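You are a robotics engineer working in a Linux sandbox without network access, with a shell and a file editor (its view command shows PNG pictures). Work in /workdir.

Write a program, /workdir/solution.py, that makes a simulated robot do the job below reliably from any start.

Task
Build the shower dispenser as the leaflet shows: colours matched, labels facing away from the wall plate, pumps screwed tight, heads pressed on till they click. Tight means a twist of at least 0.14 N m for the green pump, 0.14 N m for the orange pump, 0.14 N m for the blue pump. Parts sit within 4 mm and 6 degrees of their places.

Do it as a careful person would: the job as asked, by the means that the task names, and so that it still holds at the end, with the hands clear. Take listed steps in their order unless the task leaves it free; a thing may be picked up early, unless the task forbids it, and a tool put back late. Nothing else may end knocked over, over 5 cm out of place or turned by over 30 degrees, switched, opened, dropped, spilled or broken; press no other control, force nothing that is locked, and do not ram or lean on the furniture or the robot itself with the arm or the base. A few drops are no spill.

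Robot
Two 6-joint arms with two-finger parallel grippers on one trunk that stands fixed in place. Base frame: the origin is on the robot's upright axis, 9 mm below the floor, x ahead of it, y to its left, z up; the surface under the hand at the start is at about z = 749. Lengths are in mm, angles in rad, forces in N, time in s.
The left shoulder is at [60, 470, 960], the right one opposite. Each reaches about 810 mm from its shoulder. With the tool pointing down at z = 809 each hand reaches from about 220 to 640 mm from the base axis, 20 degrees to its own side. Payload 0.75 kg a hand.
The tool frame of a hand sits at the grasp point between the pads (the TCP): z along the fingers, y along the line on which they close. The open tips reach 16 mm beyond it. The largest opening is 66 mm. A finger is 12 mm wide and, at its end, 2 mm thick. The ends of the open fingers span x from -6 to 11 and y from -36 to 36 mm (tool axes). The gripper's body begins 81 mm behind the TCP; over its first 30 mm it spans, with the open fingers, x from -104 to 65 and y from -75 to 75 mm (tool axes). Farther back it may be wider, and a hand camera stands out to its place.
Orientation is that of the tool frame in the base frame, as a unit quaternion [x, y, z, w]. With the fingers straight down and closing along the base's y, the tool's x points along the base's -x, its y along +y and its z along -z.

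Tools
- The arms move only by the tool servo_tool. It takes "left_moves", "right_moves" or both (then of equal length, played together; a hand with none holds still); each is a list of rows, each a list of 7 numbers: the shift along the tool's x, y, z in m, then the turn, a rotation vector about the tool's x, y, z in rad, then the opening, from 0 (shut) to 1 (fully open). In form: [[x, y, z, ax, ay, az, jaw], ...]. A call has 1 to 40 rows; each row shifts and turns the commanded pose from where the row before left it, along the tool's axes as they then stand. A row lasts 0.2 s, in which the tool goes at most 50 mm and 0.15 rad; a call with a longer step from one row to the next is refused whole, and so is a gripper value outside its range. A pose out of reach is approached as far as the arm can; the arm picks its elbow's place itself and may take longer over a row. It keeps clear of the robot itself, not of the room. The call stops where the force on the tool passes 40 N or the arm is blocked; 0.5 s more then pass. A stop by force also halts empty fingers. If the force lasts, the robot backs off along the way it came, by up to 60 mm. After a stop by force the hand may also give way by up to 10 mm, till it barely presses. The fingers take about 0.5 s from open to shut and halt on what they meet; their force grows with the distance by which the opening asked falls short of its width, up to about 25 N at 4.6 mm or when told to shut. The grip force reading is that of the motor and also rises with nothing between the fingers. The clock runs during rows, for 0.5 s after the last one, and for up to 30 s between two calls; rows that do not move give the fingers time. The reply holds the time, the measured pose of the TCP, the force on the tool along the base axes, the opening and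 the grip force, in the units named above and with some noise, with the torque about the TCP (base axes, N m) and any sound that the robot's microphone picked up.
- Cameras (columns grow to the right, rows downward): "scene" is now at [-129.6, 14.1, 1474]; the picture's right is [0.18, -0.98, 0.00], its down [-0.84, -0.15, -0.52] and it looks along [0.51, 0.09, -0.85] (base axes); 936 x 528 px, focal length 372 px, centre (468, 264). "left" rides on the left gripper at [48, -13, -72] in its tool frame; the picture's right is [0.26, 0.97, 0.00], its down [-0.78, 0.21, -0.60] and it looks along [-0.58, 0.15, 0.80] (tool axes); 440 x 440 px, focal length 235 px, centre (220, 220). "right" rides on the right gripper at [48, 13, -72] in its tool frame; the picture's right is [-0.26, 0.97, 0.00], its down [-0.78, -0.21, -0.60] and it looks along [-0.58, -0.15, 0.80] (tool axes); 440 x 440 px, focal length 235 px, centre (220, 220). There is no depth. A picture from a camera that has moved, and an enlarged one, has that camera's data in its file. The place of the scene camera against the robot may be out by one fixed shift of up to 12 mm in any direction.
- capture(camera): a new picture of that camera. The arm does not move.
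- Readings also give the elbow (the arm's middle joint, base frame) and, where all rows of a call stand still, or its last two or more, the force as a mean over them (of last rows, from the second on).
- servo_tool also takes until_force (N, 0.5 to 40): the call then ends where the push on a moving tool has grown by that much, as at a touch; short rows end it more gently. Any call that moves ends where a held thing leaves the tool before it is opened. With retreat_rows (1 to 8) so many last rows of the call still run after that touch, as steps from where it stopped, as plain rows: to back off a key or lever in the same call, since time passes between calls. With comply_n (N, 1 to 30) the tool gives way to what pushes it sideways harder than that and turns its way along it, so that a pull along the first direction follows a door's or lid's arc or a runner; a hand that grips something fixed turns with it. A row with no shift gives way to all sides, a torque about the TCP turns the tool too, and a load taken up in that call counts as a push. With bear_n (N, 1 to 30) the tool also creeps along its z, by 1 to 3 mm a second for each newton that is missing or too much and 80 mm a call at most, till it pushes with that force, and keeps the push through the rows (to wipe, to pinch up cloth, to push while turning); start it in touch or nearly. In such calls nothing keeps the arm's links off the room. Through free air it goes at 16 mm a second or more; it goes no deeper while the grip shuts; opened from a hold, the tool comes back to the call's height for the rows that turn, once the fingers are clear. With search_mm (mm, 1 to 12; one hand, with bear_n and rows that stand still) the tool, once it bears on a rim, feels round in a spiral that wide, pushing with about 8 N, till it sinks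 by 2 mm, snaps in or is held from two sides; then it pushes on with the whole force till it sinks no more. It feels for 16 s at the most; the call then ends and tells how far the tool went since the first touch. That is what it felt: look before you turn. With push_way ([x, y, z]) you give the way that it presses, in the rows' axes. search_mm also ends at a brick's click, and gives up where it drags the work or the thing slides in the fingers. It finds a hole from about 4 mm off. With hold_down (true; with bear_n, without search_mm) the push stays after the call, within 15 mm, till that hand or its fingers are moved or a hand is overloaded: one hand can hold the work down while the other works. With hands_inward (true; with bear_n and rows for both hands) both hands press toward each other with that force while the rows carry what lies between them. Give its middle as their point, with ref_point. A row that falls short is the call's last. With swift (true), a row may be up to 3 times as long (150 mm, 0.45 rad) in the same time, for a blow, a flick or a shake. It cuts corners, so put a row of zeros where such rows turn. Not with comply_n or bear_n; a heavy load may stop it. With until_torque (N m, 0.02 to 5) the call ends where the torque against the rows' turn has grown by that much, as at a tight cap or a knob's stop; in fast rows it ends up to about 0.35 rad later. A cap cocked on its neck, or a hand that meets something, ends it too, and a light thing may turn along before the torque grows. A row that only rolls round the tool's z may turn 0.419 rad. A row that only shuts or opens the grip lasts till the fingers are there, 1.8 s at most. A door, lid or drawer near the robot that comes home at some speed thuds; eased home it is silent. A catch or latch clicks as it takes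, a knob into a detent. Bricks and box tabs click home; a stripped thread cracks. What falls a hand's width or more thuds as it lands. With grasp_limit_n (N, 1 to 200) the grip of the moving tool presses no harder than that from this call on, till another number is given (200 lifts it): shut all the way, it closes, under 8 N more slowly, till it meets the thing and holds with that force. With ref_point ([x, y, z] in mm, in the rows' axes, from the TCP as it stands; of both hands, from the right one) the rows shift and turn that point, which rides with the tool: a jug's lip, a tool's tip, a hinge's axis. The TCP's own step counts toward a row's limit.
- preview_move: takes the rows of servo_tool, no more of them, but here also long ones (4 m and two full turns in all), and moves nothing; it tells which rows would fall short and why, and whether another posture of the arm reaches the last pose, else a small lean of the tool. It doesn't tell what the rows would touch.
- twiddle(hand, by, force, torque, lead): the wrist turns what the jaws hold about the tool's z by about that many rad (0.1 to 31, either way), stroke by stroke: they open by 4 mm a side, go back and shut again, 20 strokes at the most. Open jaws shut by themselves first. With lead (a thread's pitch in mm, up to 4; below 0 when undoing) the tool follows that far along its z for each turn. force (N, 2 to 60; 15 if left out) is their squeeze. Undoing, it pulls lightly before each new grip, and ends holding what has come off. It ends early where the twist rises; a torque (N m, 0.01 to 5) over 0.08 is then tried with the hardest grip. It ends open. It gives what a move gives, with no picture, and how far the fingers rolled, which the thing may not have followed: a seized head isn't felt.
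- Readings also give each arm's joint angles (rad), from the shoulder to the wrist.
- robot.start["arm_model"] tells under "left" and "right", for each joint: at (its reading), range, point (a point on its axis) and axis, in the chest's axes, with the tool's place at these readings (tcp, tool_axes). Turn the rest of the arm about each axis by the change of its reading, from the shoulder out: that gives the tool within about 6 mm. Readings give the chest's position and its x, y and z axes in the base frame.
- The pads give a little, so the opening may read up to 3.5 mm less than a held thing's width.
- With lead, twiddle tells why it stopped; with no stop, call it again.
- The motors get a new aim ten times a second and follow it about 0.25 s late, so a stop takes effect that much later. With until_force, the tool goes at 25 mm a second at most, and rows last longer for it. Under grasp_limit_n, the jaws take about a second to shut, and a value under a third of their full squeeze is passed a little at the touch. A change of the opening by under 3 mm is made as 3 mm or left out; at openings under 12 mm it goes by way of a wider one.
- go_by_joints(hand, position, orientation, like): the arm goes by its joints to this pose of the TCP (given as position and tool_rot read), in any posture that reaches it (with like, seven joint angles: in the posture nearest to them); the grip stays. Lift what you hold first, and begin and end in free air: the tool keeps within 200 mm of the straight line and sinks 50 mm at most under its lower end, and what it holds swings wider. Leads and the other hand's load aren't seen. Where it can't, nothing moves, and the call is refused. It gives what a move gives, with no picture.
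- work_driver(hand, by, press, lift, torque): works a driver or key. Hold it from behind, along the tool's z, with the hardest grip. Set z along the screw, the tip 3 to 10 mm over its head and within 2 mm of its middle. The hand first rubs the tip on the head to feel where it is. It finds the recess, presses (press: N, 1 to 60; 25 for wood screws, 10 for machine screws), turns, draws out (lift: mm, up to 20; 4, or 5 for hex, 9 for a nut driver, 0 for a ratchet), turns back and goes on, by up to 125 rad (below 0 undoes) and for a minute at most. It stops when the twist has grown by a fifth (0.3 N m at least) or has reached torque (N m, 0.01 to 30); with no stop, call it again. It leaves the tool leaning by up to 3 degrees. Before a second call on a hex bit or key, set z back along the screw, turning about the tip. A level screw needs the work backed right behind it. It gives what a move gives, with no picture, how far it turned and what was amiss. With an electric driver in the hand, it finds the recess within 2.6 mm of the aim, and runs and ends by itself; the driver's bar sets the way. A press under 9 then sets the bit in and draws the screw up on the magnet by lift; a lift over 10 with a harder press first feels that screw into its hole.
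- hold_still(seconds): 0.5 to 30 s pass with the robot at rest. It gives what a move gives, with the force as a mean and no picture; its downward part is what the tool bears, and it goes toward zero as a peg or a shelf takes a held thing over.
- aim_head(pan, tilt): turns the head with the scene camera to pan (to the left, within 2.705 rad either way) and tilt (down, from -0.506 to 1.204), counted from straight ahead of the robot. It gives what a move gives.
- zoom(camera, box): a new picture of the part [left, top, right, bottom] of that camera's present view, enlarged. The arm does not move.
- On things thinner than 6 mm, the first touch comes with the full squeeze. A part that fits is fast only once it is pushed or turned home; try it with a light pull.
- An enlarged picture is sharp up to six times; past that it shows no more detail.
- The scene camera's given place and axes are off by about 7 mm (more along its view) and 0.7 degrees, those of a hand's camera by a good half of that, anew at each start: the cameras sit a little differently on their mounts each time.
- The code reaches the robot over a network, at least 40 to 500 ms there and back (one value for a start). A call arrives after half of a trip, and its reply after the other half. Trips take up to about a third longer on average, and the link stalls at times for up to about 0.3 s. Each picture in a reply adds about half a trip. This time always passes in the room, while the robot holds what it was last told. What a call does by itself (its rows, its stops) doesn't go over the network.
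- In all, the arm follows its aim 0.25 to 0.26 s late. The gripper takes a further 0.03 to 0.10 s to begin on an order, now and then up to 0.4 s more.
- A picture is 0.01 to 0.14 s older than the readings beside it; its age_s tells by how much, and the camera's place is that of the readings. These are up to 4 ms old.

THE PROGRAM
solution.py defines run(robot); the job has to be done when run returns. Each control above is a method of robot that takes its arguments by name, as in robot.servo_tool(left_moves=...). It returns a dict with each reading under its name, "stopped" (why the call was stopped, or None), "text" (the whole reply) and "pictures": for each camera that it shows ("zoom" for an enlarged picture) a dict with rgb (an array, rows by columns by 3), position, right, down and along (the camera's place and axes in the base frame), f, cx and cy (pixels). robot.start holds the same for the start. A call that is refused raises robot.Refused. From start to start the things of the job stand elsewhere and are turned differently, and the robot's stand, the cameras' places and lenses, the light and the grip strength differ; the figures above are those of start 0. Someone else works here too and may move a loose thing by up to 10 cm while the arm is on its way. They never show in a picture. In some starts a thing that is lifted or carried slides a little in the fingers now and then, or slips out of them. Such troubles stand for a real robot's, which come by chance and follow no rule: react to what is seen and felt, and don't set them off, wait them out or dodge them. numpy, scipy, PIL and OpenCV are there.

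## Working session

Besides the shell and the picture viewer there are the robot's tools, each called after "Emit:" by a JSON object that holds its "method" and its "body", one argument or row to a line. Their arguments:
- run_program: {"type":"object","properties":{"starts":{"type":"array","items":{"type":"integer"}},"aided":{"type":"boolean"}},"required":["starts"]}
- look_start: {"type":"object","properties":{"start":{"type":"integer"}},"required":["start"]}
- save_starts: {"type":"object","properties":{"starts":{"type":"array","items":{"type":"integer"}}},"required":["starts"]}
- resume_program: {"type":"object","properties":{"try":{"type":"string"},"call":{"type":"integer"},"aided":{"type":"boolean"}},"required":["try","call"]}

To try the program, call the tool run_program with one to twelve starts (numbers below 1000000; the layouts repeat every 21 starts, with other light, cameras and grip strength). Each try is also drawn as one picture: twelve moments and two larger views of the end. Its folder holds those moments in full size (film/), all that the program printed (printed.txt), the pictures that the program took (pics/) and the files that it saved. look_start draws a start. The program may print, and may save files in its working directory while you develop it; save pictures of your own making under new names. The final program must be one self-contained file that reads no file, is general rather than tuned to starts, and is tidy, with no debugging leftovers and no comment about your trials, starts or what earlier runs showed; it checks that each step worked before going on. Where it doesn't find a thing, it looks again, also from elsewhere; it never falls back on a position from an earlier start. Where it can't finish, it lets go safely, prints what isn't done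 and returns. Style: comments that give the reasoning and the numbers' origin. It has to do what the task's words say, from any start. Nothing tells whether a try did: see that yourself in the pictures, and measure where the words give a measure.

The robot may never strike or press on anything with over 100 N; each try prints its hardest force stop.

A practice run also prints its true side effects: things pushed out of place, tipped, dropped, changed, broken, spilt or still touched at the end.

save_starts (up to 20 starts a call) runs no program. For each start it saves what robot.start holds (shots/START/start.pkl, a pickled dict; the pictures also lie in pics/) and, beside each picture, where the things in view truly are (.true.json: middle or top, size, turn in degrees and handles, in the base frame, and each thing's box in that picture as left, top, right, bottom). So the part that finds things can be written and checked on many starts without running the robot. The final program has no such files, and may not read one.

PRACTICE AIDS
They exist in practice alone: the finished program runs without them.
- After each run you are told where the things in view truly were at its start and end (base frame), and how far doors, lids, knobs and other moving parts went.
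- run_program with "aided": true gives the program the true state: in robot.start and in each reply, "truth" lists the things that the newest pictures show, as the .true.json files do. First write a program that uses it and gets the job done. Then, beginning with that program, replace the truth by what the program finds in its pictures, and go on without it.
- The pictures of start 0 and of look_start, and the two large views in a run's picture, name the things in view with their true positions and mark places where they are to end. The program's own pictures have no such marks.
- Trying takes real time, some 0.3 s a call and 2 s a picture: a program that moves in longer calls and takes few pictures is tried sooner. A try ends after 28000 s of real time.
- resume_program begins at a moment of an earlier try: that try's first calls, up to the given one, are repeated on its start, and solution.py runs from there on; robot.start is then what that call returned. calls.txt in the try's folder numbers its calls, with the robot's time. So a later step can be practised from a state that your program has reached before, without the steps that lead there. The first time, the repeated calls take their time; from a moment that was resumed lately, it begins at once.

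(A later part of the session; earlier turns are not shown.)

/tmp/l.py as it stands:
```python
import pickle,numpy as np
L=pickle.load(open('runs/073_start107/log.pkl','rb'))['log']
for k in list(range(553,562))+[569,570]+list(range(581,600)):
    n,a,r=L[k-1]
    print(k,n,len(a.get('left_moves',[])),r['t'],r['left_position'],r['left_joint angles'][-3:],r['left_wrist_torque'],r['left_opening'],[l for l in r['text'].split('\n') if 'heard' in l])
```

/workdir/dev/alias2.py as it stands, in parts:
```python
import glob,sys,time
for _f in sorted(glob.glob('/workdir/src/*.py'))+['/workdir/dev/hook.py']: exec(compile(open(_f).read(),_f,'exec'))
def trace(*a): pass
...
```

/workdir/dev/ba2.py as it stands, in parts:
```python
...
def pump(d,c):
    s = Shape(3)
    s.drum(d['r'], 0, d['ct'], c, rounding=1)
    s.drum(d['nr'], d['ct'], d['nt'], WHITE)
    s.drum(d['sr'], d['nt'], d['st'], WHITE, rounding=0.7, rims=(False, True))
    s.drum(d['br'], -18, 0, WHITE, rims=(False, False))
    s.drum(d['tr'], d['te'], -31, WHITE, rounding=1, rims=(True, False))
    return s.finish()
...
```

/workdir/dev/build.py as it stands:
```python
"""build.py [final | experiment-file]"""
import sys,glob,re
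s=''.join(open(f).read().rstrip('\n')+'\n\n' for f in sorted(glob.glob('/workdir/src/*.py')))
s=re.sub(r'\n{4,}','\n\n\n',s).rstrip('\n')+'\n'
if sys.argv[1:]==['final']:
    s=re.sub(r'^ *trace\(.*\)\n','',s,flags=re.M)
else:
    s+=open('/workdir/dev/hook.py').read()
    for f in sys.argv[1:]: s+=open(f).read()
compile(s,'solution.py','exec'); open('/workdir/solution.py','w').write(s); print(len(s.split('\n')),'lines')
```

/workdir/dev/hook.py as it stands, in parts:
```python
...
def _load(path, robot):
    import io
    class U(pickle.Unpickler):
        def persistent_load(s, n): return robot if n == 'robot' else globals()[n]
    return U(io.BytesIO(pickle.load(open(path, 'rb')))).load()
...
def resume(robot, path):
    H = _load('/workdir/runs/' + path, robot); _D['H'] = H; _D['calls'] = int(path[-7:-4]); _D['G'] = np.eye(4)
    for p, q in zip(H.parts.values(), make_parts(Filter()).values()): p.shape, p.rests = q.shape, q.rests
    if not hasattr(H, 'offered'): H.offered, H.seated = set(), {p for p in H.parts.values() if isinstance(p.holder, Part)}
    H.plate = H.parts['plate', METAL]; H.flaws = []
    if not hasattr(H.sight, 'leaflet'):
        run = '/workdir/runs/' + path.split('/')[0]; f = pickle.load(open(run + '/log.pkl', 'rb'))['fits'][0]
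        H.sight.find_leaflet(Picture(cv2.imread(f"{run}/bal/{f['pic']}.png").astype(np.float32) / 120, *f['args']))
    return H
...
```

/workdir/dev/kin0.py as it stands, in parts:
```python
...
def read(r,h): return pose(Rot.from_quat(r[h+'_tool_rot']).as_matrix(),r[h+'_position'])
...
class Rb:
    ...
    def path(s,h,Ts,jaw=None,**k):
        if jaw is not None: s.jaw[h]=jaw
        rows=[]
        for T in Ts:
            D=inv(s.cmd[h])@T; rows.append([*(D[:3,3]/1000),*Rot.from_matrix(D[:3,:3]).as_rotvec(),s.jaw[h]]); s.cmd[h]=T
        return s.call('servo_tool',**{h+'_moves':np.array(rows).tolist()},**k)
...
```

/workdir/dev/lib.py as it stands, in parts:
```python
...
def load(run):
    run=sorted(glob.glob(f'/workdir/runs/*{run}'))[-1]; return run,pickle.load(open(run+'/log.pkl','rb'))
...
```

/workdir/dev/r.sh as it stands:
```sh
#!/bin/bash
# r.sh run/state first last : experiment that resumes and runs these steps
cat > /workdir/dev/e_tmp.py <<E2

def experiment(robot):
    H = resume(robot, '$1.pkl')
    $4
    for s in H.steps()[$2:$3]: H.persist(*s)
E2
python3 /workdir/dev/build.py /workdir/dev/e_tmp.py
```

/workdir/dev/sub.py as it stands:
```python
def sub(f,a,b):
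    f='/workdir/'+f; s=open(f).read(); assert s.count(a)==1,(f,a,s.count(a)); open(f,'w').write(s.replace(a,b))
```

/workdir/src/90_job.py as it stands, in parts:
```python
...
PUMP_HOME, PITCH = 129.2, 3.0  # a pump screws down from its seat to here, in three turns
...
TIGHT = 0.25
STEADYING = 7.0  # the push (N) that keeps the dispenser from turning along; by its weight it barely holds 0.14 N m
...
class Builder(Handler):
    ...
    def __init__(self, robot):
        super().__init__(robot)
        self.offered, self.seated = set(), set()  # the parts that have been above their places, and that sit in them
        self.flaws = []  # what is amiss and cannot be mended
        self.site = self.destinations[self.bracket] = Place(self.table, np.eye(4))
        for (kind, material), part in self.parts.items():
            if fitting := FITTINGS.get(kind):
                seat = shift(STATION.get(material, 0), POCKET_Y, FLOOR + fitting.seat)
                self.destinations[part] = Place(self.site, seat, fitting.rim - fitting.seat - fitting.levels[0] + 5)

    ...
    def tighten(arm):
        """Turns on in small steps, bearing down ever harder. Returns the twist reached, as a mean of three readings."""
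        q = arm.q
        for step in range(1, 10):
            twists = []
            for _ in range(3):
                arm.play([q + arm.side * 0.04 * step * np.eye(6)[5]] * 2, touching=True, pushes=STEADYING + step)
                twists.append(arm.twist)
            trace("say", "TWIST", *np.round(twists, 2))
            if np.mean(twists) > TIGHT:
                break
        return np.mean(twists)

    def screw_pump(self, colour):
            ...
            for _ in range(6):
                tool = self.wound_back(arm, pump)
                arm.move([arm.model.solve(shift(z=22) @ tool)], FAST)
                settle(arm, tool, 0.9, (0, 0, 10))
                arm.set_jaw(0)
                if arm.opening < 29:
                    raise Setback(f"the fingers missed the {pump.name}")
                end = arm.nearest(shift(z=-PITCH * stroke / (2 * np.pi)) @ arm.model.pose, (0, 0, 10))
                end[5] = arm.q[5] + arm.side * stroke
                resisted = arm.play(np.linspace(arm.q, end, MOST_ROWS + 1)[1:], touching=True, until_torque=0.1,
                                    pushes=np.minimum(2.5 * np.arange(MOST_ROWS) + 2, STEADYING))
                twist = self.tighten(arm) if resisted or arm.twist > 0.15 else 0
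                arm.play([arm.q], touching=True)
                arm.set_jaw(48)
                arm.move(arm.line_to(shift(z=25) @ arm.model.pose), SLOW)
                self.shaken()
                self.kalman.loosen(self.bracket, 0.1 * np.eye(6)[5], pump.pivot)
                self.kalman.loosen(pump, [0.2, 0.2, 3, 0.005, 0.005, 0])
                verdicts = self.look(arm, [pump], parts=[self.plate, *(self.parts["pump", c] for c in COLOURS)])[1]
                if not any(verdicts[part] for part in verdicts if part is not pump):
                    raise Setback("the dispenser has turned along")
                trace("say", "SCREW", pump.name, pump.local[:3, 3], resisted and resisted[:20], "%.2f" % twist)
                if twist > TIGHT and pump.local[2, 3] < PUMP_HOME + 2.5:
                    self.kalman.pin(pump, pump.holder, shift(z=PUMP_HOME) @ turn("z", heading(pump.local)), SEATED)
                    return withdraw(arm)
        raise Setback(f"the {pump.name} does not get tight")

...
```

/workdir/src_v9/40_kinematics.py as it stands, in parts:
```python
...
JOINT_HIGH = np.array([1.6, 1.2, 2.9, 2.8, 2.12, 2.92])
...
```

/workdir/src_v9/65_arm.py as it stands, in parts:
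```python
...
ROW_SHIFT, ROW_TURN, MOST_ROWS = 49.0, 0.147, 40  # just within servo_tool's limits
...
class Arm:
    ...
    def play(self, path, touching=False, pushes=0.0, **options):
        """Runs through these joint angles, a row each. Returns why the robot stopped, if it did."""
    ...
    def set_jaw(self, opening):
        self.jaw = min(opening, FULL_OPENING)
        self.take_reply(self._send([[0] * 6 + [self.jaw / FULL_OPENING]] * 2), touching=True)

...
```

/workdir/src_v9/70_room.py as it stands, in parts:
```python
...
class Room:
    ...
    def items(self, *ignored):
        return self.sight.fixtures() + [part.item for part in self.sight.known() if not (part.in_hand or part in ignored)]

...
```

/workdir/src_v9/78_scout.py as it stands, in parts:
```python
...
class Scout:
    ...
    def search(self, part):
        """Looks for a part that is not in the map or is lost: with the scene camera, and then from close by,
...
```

```bash
cd /workdir; sed -i "s/    n,a,r=L\[k-1\]/    n,a,r=L[k-1]\n    if 't' not in r: continue/" /tmp/l.py; python3 /tmp/l.py; python3 -c "
import pickle;s=pickle.load(open('shots/1008/start.pkl','rb'));print([j['range'] for j in s['arm_model']['left']['joints']])" 2>&1 | tail -1
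```

```text
553 servo_tool 14 972.2 [336.4, 113.0, 959.6] [-0.056, 1.323, 2.826] [0.23, 0.29, 0.02] 47.8 []
555 servo_tool 2 974.1 [334.9, 112.3, 931.8] [-0.047, 1.241, 2.829] [0.37, 0.09, -0.01] 47.8 []
556 servo_tool 2 975.2 [335.2, 112.1, 917.9] [-0.047, 1.197, 2.826] [0.22, 0.31, 0.1] 47.8 []
557 servo_tool 3 976.7 [336.1, 112.4, 910.5] [-0.054, 1.176, 2.824] [0.27, 0.27, 0.06] 47.8 []
558 servo_tool 2 978.0 [335.0, 111.6, 909.9] [-0.052, 1.173, 2.82] [0.31, 0.32, 0.07] 33.2 []
559 servo_tool 40 989.5 [331.8, 112.1, 902.1] [-0.045, 1.162, -2.88] [0.35, 0.13, 0.05] 32.4 []
560 servo_tool 1 990.3 [331.9, 111.9, 902.0] [-0.045, 1.157, -2.88] [0.45, 0.36, 0.13] 32.4 []
561 servo_tool 2 991.6 [331.8, 112.1, 899.5] [-0.047, 1.155, -2.883] [0.19, 0.27, 0.03] 48.4 []
569 servo_tool 2 1008.2 [331.0, 111.7, 901.7] [-0.056, 1.152, 2.84] [-0.39, -0.26, -0.02] 32.6 []
570 servo_tool 40 1018.9 [331.1, 111.9, 899.0] [-0.051, 1.143, -2.848] [-0.11, -0.09, 0.07] 32.6 []
581 servo_tool 2 1038.5 [332.0, 110.9, 897.6] [-0.054, 1.129, 2.838] [0.24, 0.28, 0.1] 47.6 []
582 servo_tool 2 1039.8 [332.2, 110.5, 897.6] [-0.054, 1.127, 2.838] [-0.32, -0.12, -0.02] 32.4 []
583 servo_tool 40 1050.0 [332.7, 110.7, 894.5] [-0.047, 1.121, -2.854] [-0.02, 0.21, 0.16] 32.2 []
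584 servo_tool 2 1051.1 [333.0, 110.5, 894.3] [-0.044, 1.117, -2.889] [0.31, -0.1, 0.02] 32.2 []
585 servo_tool 2 1052.2 [333.0, 110.5, 894.3] [-0.044, 1.117, -2.889] [0.32, -0.08, 0.01] 32.2 []
586 servo_tool 2 1053.2 [333.0, 110.5, 894.3] [-0.044, 1.117, -2.889] [0.31, -0.09, 0.01] 32.2 []
587 servo_tool 2 1054.3 [332.9, 110.5, 894.3] [-0.044, 1.117, -2.932] [0.27, -0.04, 0.01] 32.2 []
588 servo_tool 2 1055.4 [332.9, 110.5, 894.3] [-0.044, 1.117, -2.932] [0.2, -0.04, 0.03] 32.2 []
589 servo_tool 2 1056.4 [332.9, 110.5, 894.3] [-0.044, 1.117, -2.932] [0.19, -0.09, 0.07] 32.2 []
590 servo_tool 2 1057.5 [332.8, 110.5, 894.3] [-0.044, 1.117, -2.969] [0.38, 0.1, 0.06] 32.2 []
591 servo_tool 2 1058.5 [332.8, 110.5, 894.2] [-0.044, 1.117, -2.969] [0.39, 0.09, 0.06] 32.2 []
592 servo_tool 2 1059.6 [332.8, 110.5, 894.2] [-0.044, 1.117, -2.969] [0.39, 0.05, 0.06] 32.2 []
593 servo_tool 2 1060.6 [332.8, 110.5, 894.2] [-0.042, 1.117, -3.004] [0.41, 0.1, 0.07] 32.2 []
594 servo_tool 2 1061.7 [332.8, 110.5, 894.2] [-0.042, 1.117, -3.004] [0.39, 0.12, 0.06] 32.2 []
595 servo_tool 2 1062.8 [332.7, 110.5, 894.2] [-0.042, 1.117, -3.004] [0.4, 0.08, 0.08] 32.2 []
596 servo_tool 2 1063.8 [332.7, 110.6, 894.1] [-0.04, 1.117, -3.004] [-0.01, 0.08, 0.46] 32.2 []
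597 servo_tool 2 1064.9 [332.7, 110.6, 894.1] [-0.04, 1.117, -3.004] [-0.04, 0.05, 0.42] 32.2 []
598 servo_tool 2 1065.9 [332.7, 110.6, 894.1] [-0.04, 1.117, -3.004] [-0.06, 0.08, 0.44] 32.2 []
599 servo_tool 1 1066.8 [333.0, 110.4, 894.3] [-0.04, 1.121, -3.004] [0.33, 0.27, 0.12] 32.2 []
KeyError: 'joints'
```

```bash
cd /workdir; sed -n 5,14p src/40*.py; python3 -c "
import pickle;s=pickle.load(open('shots/1008/start.pkl','rb'));m=s['arm_model']['left'];print(type(m), [ (k,v) for k,v in m.items() if k=='range'] if isinstance(m,dict) else [j['range'] for j in m])" 2>&1 | tail -1
cat > /tmp/l2.py <<'EOF'
import pickle,numpy as np,glob,re
out=[]
for R in sorted(glob.glob('runs/06[1-5]_*')+glob.glob('runs/07[13]_*')):
    try: L=pickle.load(open(R+'/log.pkl','rb'))['log']
    except Exception: continue
    T=open(R+'/trace.txt').read().split('\n')
    if not T[0].startswith('  '): continue
    last=None;n=0
    for l in T:
        if 'TWIST' in l: last=l;n+=1
        if 'SCREW' in l:
            if last:
                k=int(last.split()[0]); _,a,r=L[k-1]; h='left' if 'left_moves' in a else 'right'
                out.append((r[h+'_joint angles'][-1]*(1 if h=='right' else -1),R[5:],n,l[12:90]))
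            last=None;n=0
print(len(out))
for o in sorted(out)[::-1][:14]: print(o)
print(np.histogram([o[0] for o in out],np.arange(-3,3.6,.5))[0])
EOF
python3 /tmp/l2.py
```

```text
# ---------------------------------------------------------------------------------------------

UPPER_ARM, UPPER_ARM_KINK, FOREARM, HAND = 305.85, 0.19596, 300.0, 199.8
# The ranges keep a margin, and keep the elbow and the wrist bent, away from their singular postures.
JOINT_LOW = np.array([-1.3, -1.1, 0.42, -2.8, 0.25, -2.92])
JOINT_HIGH = np.array([1.6, 1.2, 2.9, 2.8, 2.12, 2.92])


def chain(side, q):
    """Points and axes of the six joints, and the tool's pose, by the nominal model (side: right 1, left -1)."""
<class 'dict'> [('range', [[-3.05433, 3.05433], [-1.81514, 1.22173], [0.0, 0.0], [0.03491, 3.10669], [-3.05433, 3.05433], [-1.8326, 2.19911], [-3.05433, 3.05433]])]
161
(3.06, '073_start109', 9, 'SCREW blue pump [ -1.3   0.6 136.4] None 0.16')
(3.058, '073_start115', 9, 'SCREW orange pump [ -1.7   0.9 133. ] None 0.14')
(3.058, '065_start88', 9, 'SCREW green pump [ -0.1   0.3 134.4] None 0.05')
(3.054, '071_start106', 9, 'SCREW blue pump [ -0.3   0.2 130.3] None 0.13')
(3.004, '073_start107', 5, 'SCREW orange pump [ -1.    1.2 129.9] None 0.44')
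(2.824, '071_start103', 2, 'SCREW blue pump [ -1.2  -0.2 129.3] None 0.37')
(2.766, '071_start106', 2, 'SCREW orange pump [  0.8   1.3 129.4] stopped in row 40 (l 0.51')
(2.344, '071_start103', 3, 'SCREW green pump [  0.4  -0.3 130.1] stopped in row 37 (l 0.26')
(1.892, '065_start97', 2, 'SCREW orange pump [ -2.1  -0.3 128.9] stopped in row 34 (r 0.26')
(1.799, '071_start102', 4, 'SCREW green pump [ -0.5  -0.5 127.7] stopped in row 34 (l 0.27')
(1.719, '065_start91', 5, 'SCREW orange pump [ -1.4   0.3 129.1] stopped in row 32 (r 0.26')
(1.264, '071_start106', 4, 'SCREW green pump [  1.5  -1.1 129.6] stopped in row 29 (l 0.27')
(0.36, '073_start109', 3, 'SCREW blue pump [ -1.6   0.9 129.2] stopped in row 24 (r 0.32')
(0.339, '073_start110', 3, 'SCREW orange pump [  1.8  -1.2 129.5] stopped in row 24 (l 0.36')
[ 0  0  1 97 40  8  3  0  1  3  1  2  5]
```

```bash
cd /workdir; cat > /tmp/l3.py <<'EOF'
import pickle,numpy as np,glob,re
out=[]
for R in sorted(glob.glob('runs/06[1-5]_*')+glob.glob('runs/07[13]_*')):
    try: L=pickle.load(open(R+'/log.pkl','rb'))['log']
    except Exception: continue
    T=open(R+'/trace.txt').read().split('\n')
    if not T[0].startswith('  '): continue
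    seq=[];tot=0;zs=[]
    for l in T:
        if 'TWIST' in l:
            k=int(l.split()[0]); _,a,r=L[k-1]; h='left' if 'left_moves' in a else 'right'; s=1 if h=='right' else -1
            if not seq: r0=L[k-4][2]; seq.append((r0[h+'_joint angles'][-1]*s,r0[h+'_wrist_torque'][2]))
            seq.append((r[h+'_joint angles'][-1]*s,np.mean([float(x) for x in l.split()[-3:]])))
        if 'SCREW' in l:
            tot+=seq[-1][0]+2.85 if seq else 5.7; zs.append(float(re.search(r'([\d.]+) *\]',l)[1]))
            if seq: out.append((seq[-1][0],R[5:],seq,tot,list(zs)))
            seq=[]
        if 'STAGE screw' in l: tot=0;zs=[]
def show(o): print(o[1],'tot %.1f'%o[3],o[4],' '.join('%.3f:%.2f'%s for s in o[2]))
out.sort(key=lambda o:-o[0])
for o in out[:13]+out[40:44]: show(o)
print(np.sort([o[3] for o in out if o[2][-1][1]>.25]).round(1))
EOF
python3 /tmp/l3.py | cut -c1-230
```

```text
073_start109 tot 5.9 [136.4] 2.805:0.16 2.833:0.13 2.875:0.04 2.911:0.04 2.951:0.02 2.993:0.12 3.028:0.11 3.058:0.15 3.058:0.15 3.060:0.16
065_start88 tot 5.9 [134.4] 2.808:0.15 2.843:0.05 2.885:0.05 2.927:0.04 2.965:0.03 3.004:0.05 3.047:0.04 3.054:0.12 3.058:0.11 3.058:0.05
073_start115 tot 11.6 [136.6, 133.0] 2.820:0.17 2.854:0.07 2.887:0.10 2.932:0.02 2.976:0.02 3.014:0.04 3.047:0.14 3.054:0.14 3.058:0.09 3.058:0.14
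071_start106 tot 17.3 [135.9, 133.2, 130.3] 2.841:0.16 2.873:0.03 2.916:0.07 2.953:0.07 2.997:0.00 3.035:0.06 3.053:0.05 3.053:0.08 3.058:0.09 3.054:0.13
073_start107 tot 17.3 [136.7, 133.7, 129.9] 2.854:0.16 2.889:-0.01 2.932:0.02 2.969:0.04 3.004:0.05 3.004:0.44
071_start103 tot 22.8 [137.8, 134.8, 132.2, 129.3] 2.779:0.25 2.791:0.23 2.824:0.37
071_start106 tot 22.7 [137.2, 134.7, 131.6, 129.4] 2.749:-0.11 2.758:0.24 2.766:0.51
071_start103 tot 5.2 [130.1] 2.264:-0.04 2.285:0.11 2.318:0.08 2.344:0.26
065_start97 tot 21.8 [137.5, 134.4, 131.3, 128.9] 1.864:-0.06 1.880:0.07 1.892:0.26
071_start102 tot 21.7 [136.7, 132.9, 130.5, 127.7] 1.693:-0.19 1.705:-0.01 1.738:0.09 1.775:0.11 1.799:0.27
065_start91 tot 21.7 [136.9, 134.0, 131.6, 129.1] 1.564:-0.15 1.578:0.12 1.607:0.18 1.644:0.20 1.677:0.22 1.719:0.25
071_start106 tot 21.2 [137.6, 133.4, 131.5, 129.6] 1.136:-0.03 1.162:0.09 1.196:0.21 1.225:0.24 1.264:0.26
073_start109 tot 20.5 [136.4, 133.0, 130.6, 129.2] 0.288:-0.20 0.309:-0.00 0.339:0.10 0.360:0.32
062_start86 tot 19.1 [135.5, 132.9, 130.2, 129.3] -1.126:-0.11 -1.107:0.03 -1.079:0.13 -1.045:0.20 -1.009:0.21 -0.969:0.24 -0.927:0.24 -0.895:0.36
062_start79 tot 19.0 [135.5, 133.0, 130.3, 129.1] -0.956:-0.05 -0.925:-0.01 -0.908:0.28
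062_start81 tot 19.0 [135.0, 132.3, 129.6, 129.0] -1.035:-0.03 -1.012:0.05 -0.991:0.23 -0.951:0.25 -0.916:0.26
062_start87 tot 19.0 [136.0, 133.6, 130.5, 128.3] -0.991:-0.12 -0.974:0.06 -0.951:0.21 -0.920:0.25
[ 5.2 17.3 18.7 18.7 18.7 18.7 18.7 18.7 18.7 18.7 18.7 18.7 18.7 18.7
 18.7 18.7 18.7 18.7 18.7 18.8 18.8 18.8 18.8 18.8 18.8 18.8 18.8 18.8
 18.8 18.8 18.8 18.8 18.8 18.8 18.8 18.8 18.8 18.8 18.8 18.8 18.8 18.8
 18.8 18.8 18.8 18.8 18.8 18.8 18.8 18.8 18.8 18.8 18.8 18.9 18.9 18.9
 18.9 18.9 18.9 18.9 18.9 18.9 18.9 18.9 18.9 18.9 18.9 18.9 18.9 18.9
 18.9 18.9 18.9 18.9 18.9 18.9 18.9 18.9 18.9 18.9 18.9 18.9 18.9 18.9
 18.9 18.9 18.9 18.9 18.9 18.9 18.9 18.9 18.9 18.9 19.  19.  19.  19.
 19.  19.  19.  19.  19.  19.  19.  19.  19.  19.  19.  19.  19.  19.
 19.  19.  19.  19.  19.1 19.1 19.1 19.1 19.1 19.1 19.1 19.1 19.1 19.1
 19.2 19.2 19.2 19.2 19.3 19.4 19.4 19.4 19.5 19.5 19.5 19.7 19.8 19.8
 19.9 20.  20.3 20.4 20.5 21.2 21.7 21.7 21.8 22.7 22.8 24.4]
```

```bash
cd /workdir; cat > /tmp/e.py <<'EOF'
import sys; sys.path.insert(0,'dev')
from sub import sub
f='src/90_job.py'
sub(f,'''        """Turns on in small steps, bearing down ever harder. Returns the twist reached, as a mean of three readings."""
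        q = arm.q
        for step in range(1, 10):
            twists = []
            for _ in range(3):
                arm.play([q + arm.side * 0.04 * step * np.eye(6)[5]] * 2, touching=True, pushes=STEADYING + step)
                twists.append(arm.twist)
            trace("say", "TWIST", *np.round(twists, 2))
            if np.mean(twists) > TIGHT:
                break
        return np.mean(twists)
''','''        """Turns on in small steps, bearing down ever harder, but not up to the wrist's own stop, which would
        feel like a tight pump. Returns the twist reached, as a mean of three readings."""
        q, twists = arm.q, [0]
        for step in range(1, 10):
            q = q + arm.side * 0.04 * np.eye(6)[5]
            if np.mean(twists) > TIGHT or abs(q[5]) > JOINT_HIGH[5]:
                break
            twists = []
            for _ in range(3):
                arm.play([q] * 2, touching=True, pushes=STEADYING + step)
                twists.append(arm.twist)
            trace("say", "TWIST", *np.round(twists, 2))
        return np.mean(twists)
''')
sub(f,'''        self.flaws = []  # what is amiss and cannot be mended
''','''        self.turns = collections.Counter()  # how far each pump has been screwed
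        self.flaws = []  # what is amiss and cannot be mended
''')
sub(f,'''                end[5] = arm.q[5] + arm.side * stroke
''','''                start, end[5] = arm.q, arm.q[5] + arm.side * stroke
''')
sub(f,'''np.linspace(arm.q, end, MOST_ROWS + 1)''','''np.linspace(start, end, MOST_ROWS + 1)''')
sub(f,'''                arm.play([arm.q], touching=True)
                arm.set_jaw(48)
''','''                self.turns[pump] += abs(arm.q - start)[5] / (2 * np.pi)
                arm.play([arm.q], touching=True)
                arm.set_jaw(48)
''')
sub(f,'''if twist > TIGHT and pump.local[2, 3] < PUMP_HOME + 2.5:''','''if twist > TIGHT and self.turns[pump] > 2.9 and pump.local[2, 3] < PUMP_HOME + 2.5:''')
sub('dev/hook.py',"H.flaws = []","H.flaws = []; H.turns = getattr(H, 'turns', collections.Counter())")
EOF
python3 /tmp/e.py; grep "STAGE screw the green" runs/073_start107/trace.txt; cat src/50_world.py | sed -n '/^class ArmModel/,$p'
```

```text
552   969 STAGE screw the green pump tight cpu 115 mem ['352', '286']
class ArmModel:
    """Where an arm's tool truly is, given the joint angles that are read.

    The errors are an offset and a give under load for each joint, and a twist of the whole arm. Against
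    measured poses these leave about 0.4 mm and 0.1 degrees; that rest, the play, is drawn anew as the arm moves.
    """

    OFFSET, GIVE, BASE, PLAY = (slice(k, k + 6) for k in range(0, 24, 6))
    PLAY_SIGMA = np.array([0.4] * 3 + [0.002] * 3)

    def __init__(self, kalman, side, q):
        self.kalman, self.side, self.q, self.errors = kalman, side, q, np.zeros(24)
        self.shoulder = shift(60, -470 * side, 960)
        self._located = None
        kalman.add(self, np.r_[0.015, 0.02, 0.02, 0.03, 0.03, 0.04, 0, 0.002, 0.004, 0.012, 0.012, 0,
                               [7] * 3, [0.004] * 3, self.PLAY_SIGMA])

    def nudge(self, change):
        self.errors, self._located = self.errors + change, None

    def _base(self):
        return self.shoulder @ from_twist(self.errors[self.BASE]) @ inverse(self.shoulder)

    def _bend(self, q):
        return self.errors[self.OFFSET] + self.errors[self.GIVE] * weight_torques(self.side, q)

    def true_chain(self, q):
        """True joint points and tool pose at the read angles q."""
        points, _, tool = chain(self.side, q + self._bend(q))
        return carry(self._base(), points), self._base() @ tool @ from_twist(self.errors[self.PLAY])

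    def locate(self):
        if self._located is None:
            points, axes, tool = chain(self.side, self.q + self._bend(self.q))
            screws = adjoint(inverse(tool)) @ np.c_[np.cross(points, axes), axes].T
            rows = np.c_[screws, screws * weight_torques(self.side, self.q),
                         adjoint(inverse(tool) @ self.shoulder), np.eye(6)]
            self._located = self.true_chain(self.q)[1], rows @ self.rows
        return self._located

    @property
    def pose(self):
        return self.locate()[0]

    def solve(self, tools):
        """The angles to be read with the tool truly at these poses; for an array, the give is taken as it is now."""
        q = joints_for(self.side, inverse(self._base()) @ tools @ inverse(from_twist(self.errors[self.PLAY])))
        return q - self._bend(q - self._bend(q) if q.ndim == 1 else self.q)

    def moved_to(self, q):
        kept = np.exp(-np.linalg.norm(q - self.q) / 0.5 - 0.03)
        slot = slice(self.slot.stop - 6, self.slot.stop)
        self.kalman.redefine(slot, kept * self.rows[self.PLAY])
        self.kalman.covariance[slot, slot] += np.diag(self.PLAY_SIGMA ** 2) * (1 - kept ** 2)
        self.errors[self.PLAY] *= kept
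        self.q, self._located = q, None
```

```bash
cd /workdir; cat > dev/t18.py <<'EOF'
import glob,sys
for _f in sorted(glob.glob('/workdir/src/*.py'))+['/workdir/dev/hook.py']: exec(compile(open(_f).read(),_f,'exec'))
for R in sorted(glob.glob('/workdir/runs/073_*')):
    H=_load(sorted(glob.glob(R+'/state_???.pkl'))[-1],None); print(R[-3:],[(a.model.errors[:6]*1000).round().astype(int).tolist() for a in H.arms])
EOF
python3 dev/t18.py; dev/r.sh 073_start107/state_552 14 15
```

```text
103 [[-3, 8, 4, 15, 25, -31], [4, 3, -5, -19, 1, 22]]
107 [[-13, -4, 2, 46, 32, -69], [-14, 4, 1, 42, -1, -41]]
108 [[-15, 5, 5, 34, 19, -38], [17, 4, -5, -43, 29, -17]]
109 [[0, 5, 2, -31, -8, -5], [21, -2, 5, -47, -7, 15]]
110 [[1, -7, 8, 11, -1, -105], [-2, 13, -17, -11, 49, -28]]
111 [[13, 6, 4, -42, -3, 15], [-10, -5, 10, 40, 1, -20]]
112 [[-4, 3, -2, 13, -17, 34], [1, -1, 2, -15, -59, -13]]
113 [[-14, 0, 5, 65, 46, 37], [-14, -2, 0, 35, 42, 14]]
114 [[23, 2, 5, -55, -3, -17], [11, 1, 4, -61, -9, -47]]
115 [[19, 10, -10, -41, -21, 50], [1, 0, 1, -32, 24, 13]]
2847 lines
```

Emit:
{"method": "resume_program", "body": {
  "try": "073_start107",
  "call": 552
}}

```text
start 107: the program ran to its end; ended at 1099 s after 58 calls; force stops 0; side effects: none; picture: runs/074_start107/film.png
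truly, at the start (base frame, mm): dispenser bracket middle [583.0, 32.0, 778.0], turned -101.0 degrees; shampoo bottle middle [419.0, 307.0, 815.0], turned -10.0 degrees; green collar middle [247.0, 452.0, 747.0], turned 160.0 degrees; conditioner bottle middle [541.0, 396.0, 815.0], turned 35.0 degrees; orange collar middle [322.0, 119.0, 747.0], turned 164.0 degrees; body wash bottle middle [585.0, 225.0, 815.0], turned 30.0 degrees; blue collar middle [481.0, 104.0, 747.0], turned -23.0 degrees; neck plate middle [449.0, -84.0, 751.0], turned -108.0 degrees; green pump middle [395.0, -123.0, 762.0], turned 79.0 degrees; green pump head middle [424.0, 230.0, 752.0], turned 155.0 degrees; orange pump middle [398.0, -247.0, 755.0], turned 16.0 degrees; orange pump head middle [604.0, -178.0, 752.0], turned -12.0 degrees; blue pump middle [592.0, -312.0, 755.0], turned 97.0 degrees; blue pump head middle [402.0, -356.0, 752.0], turned 12.0 degrees
truly, at the end (base frame, mm): dispenser bracket middle [336.0, 118.0, 778.0], turned -90.0 degrees; shampoo bottle middle [335.0, 192.0, 819.0], turned -90.0 degrees; green collar middle [335.0, 192.0, 870.0], turned -137.0 degrees; conditioner bottle middle [334.0, 118.0, 819.0], turned -92.0 degrees; orange collar middle [334.0, 117.0, 870.0], turned 170.0 degrees; body wash bottle middle [333.0, 43.0, 819.0], turned -91.0 degrees; blue collar middle [333.0, 42.0, 870.0], turned -55.0 degrees; neck plate middle [333.0, 118.0, 858.0], turned -91.0 degrees; green pump middle [335.0, 192.0, 840.0], turned -153.0 degrees; orange pump middle [334.0, 118.0, 840.0], turned 70.0 degrees; blue pump middle [333.0, 43.0, 849.0], turned -126.0 degrees; blue pump head middle [402.0, -356.0, 752.0], turned 12.0 degrees
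```

```bash
cd /workdir; grep -h "SCREW\|TWIST\|SETB" runs/074_start107/trace.txt | cut -c1-100
```

```text
563   992   SCREW orange pump [ -1.1   1.2 137. ] None 0.00
575  1024   SCREW orange pump [ -1.    1.2 134.4] None 0.00
588  1055   SCREW orange pump [ -1.    1.2 131.1] None 0.00
599  1086   TWIST 0.04 0.04 -0.01
602  1090   TWIST 0.2 0.16 0.19
605  1093   TWIST 0.27 0.27 0.29
609  1096   SCREW orange pump [ -1.1   1.2 129.1] stopped in row 34 (l 0.27
```

```bash
cd /workdir; cat runs/07[13]_*/trace.txt | grep -o "heard[^']*" | sed 's/[0-9.]\+/N/g' | sort | uniq -c | sort -rn | head -8; cp /tmp/l3.py dev/twists.py; python3 dev/build.py
```

```text
     60 heard: snap
2842 lines
```

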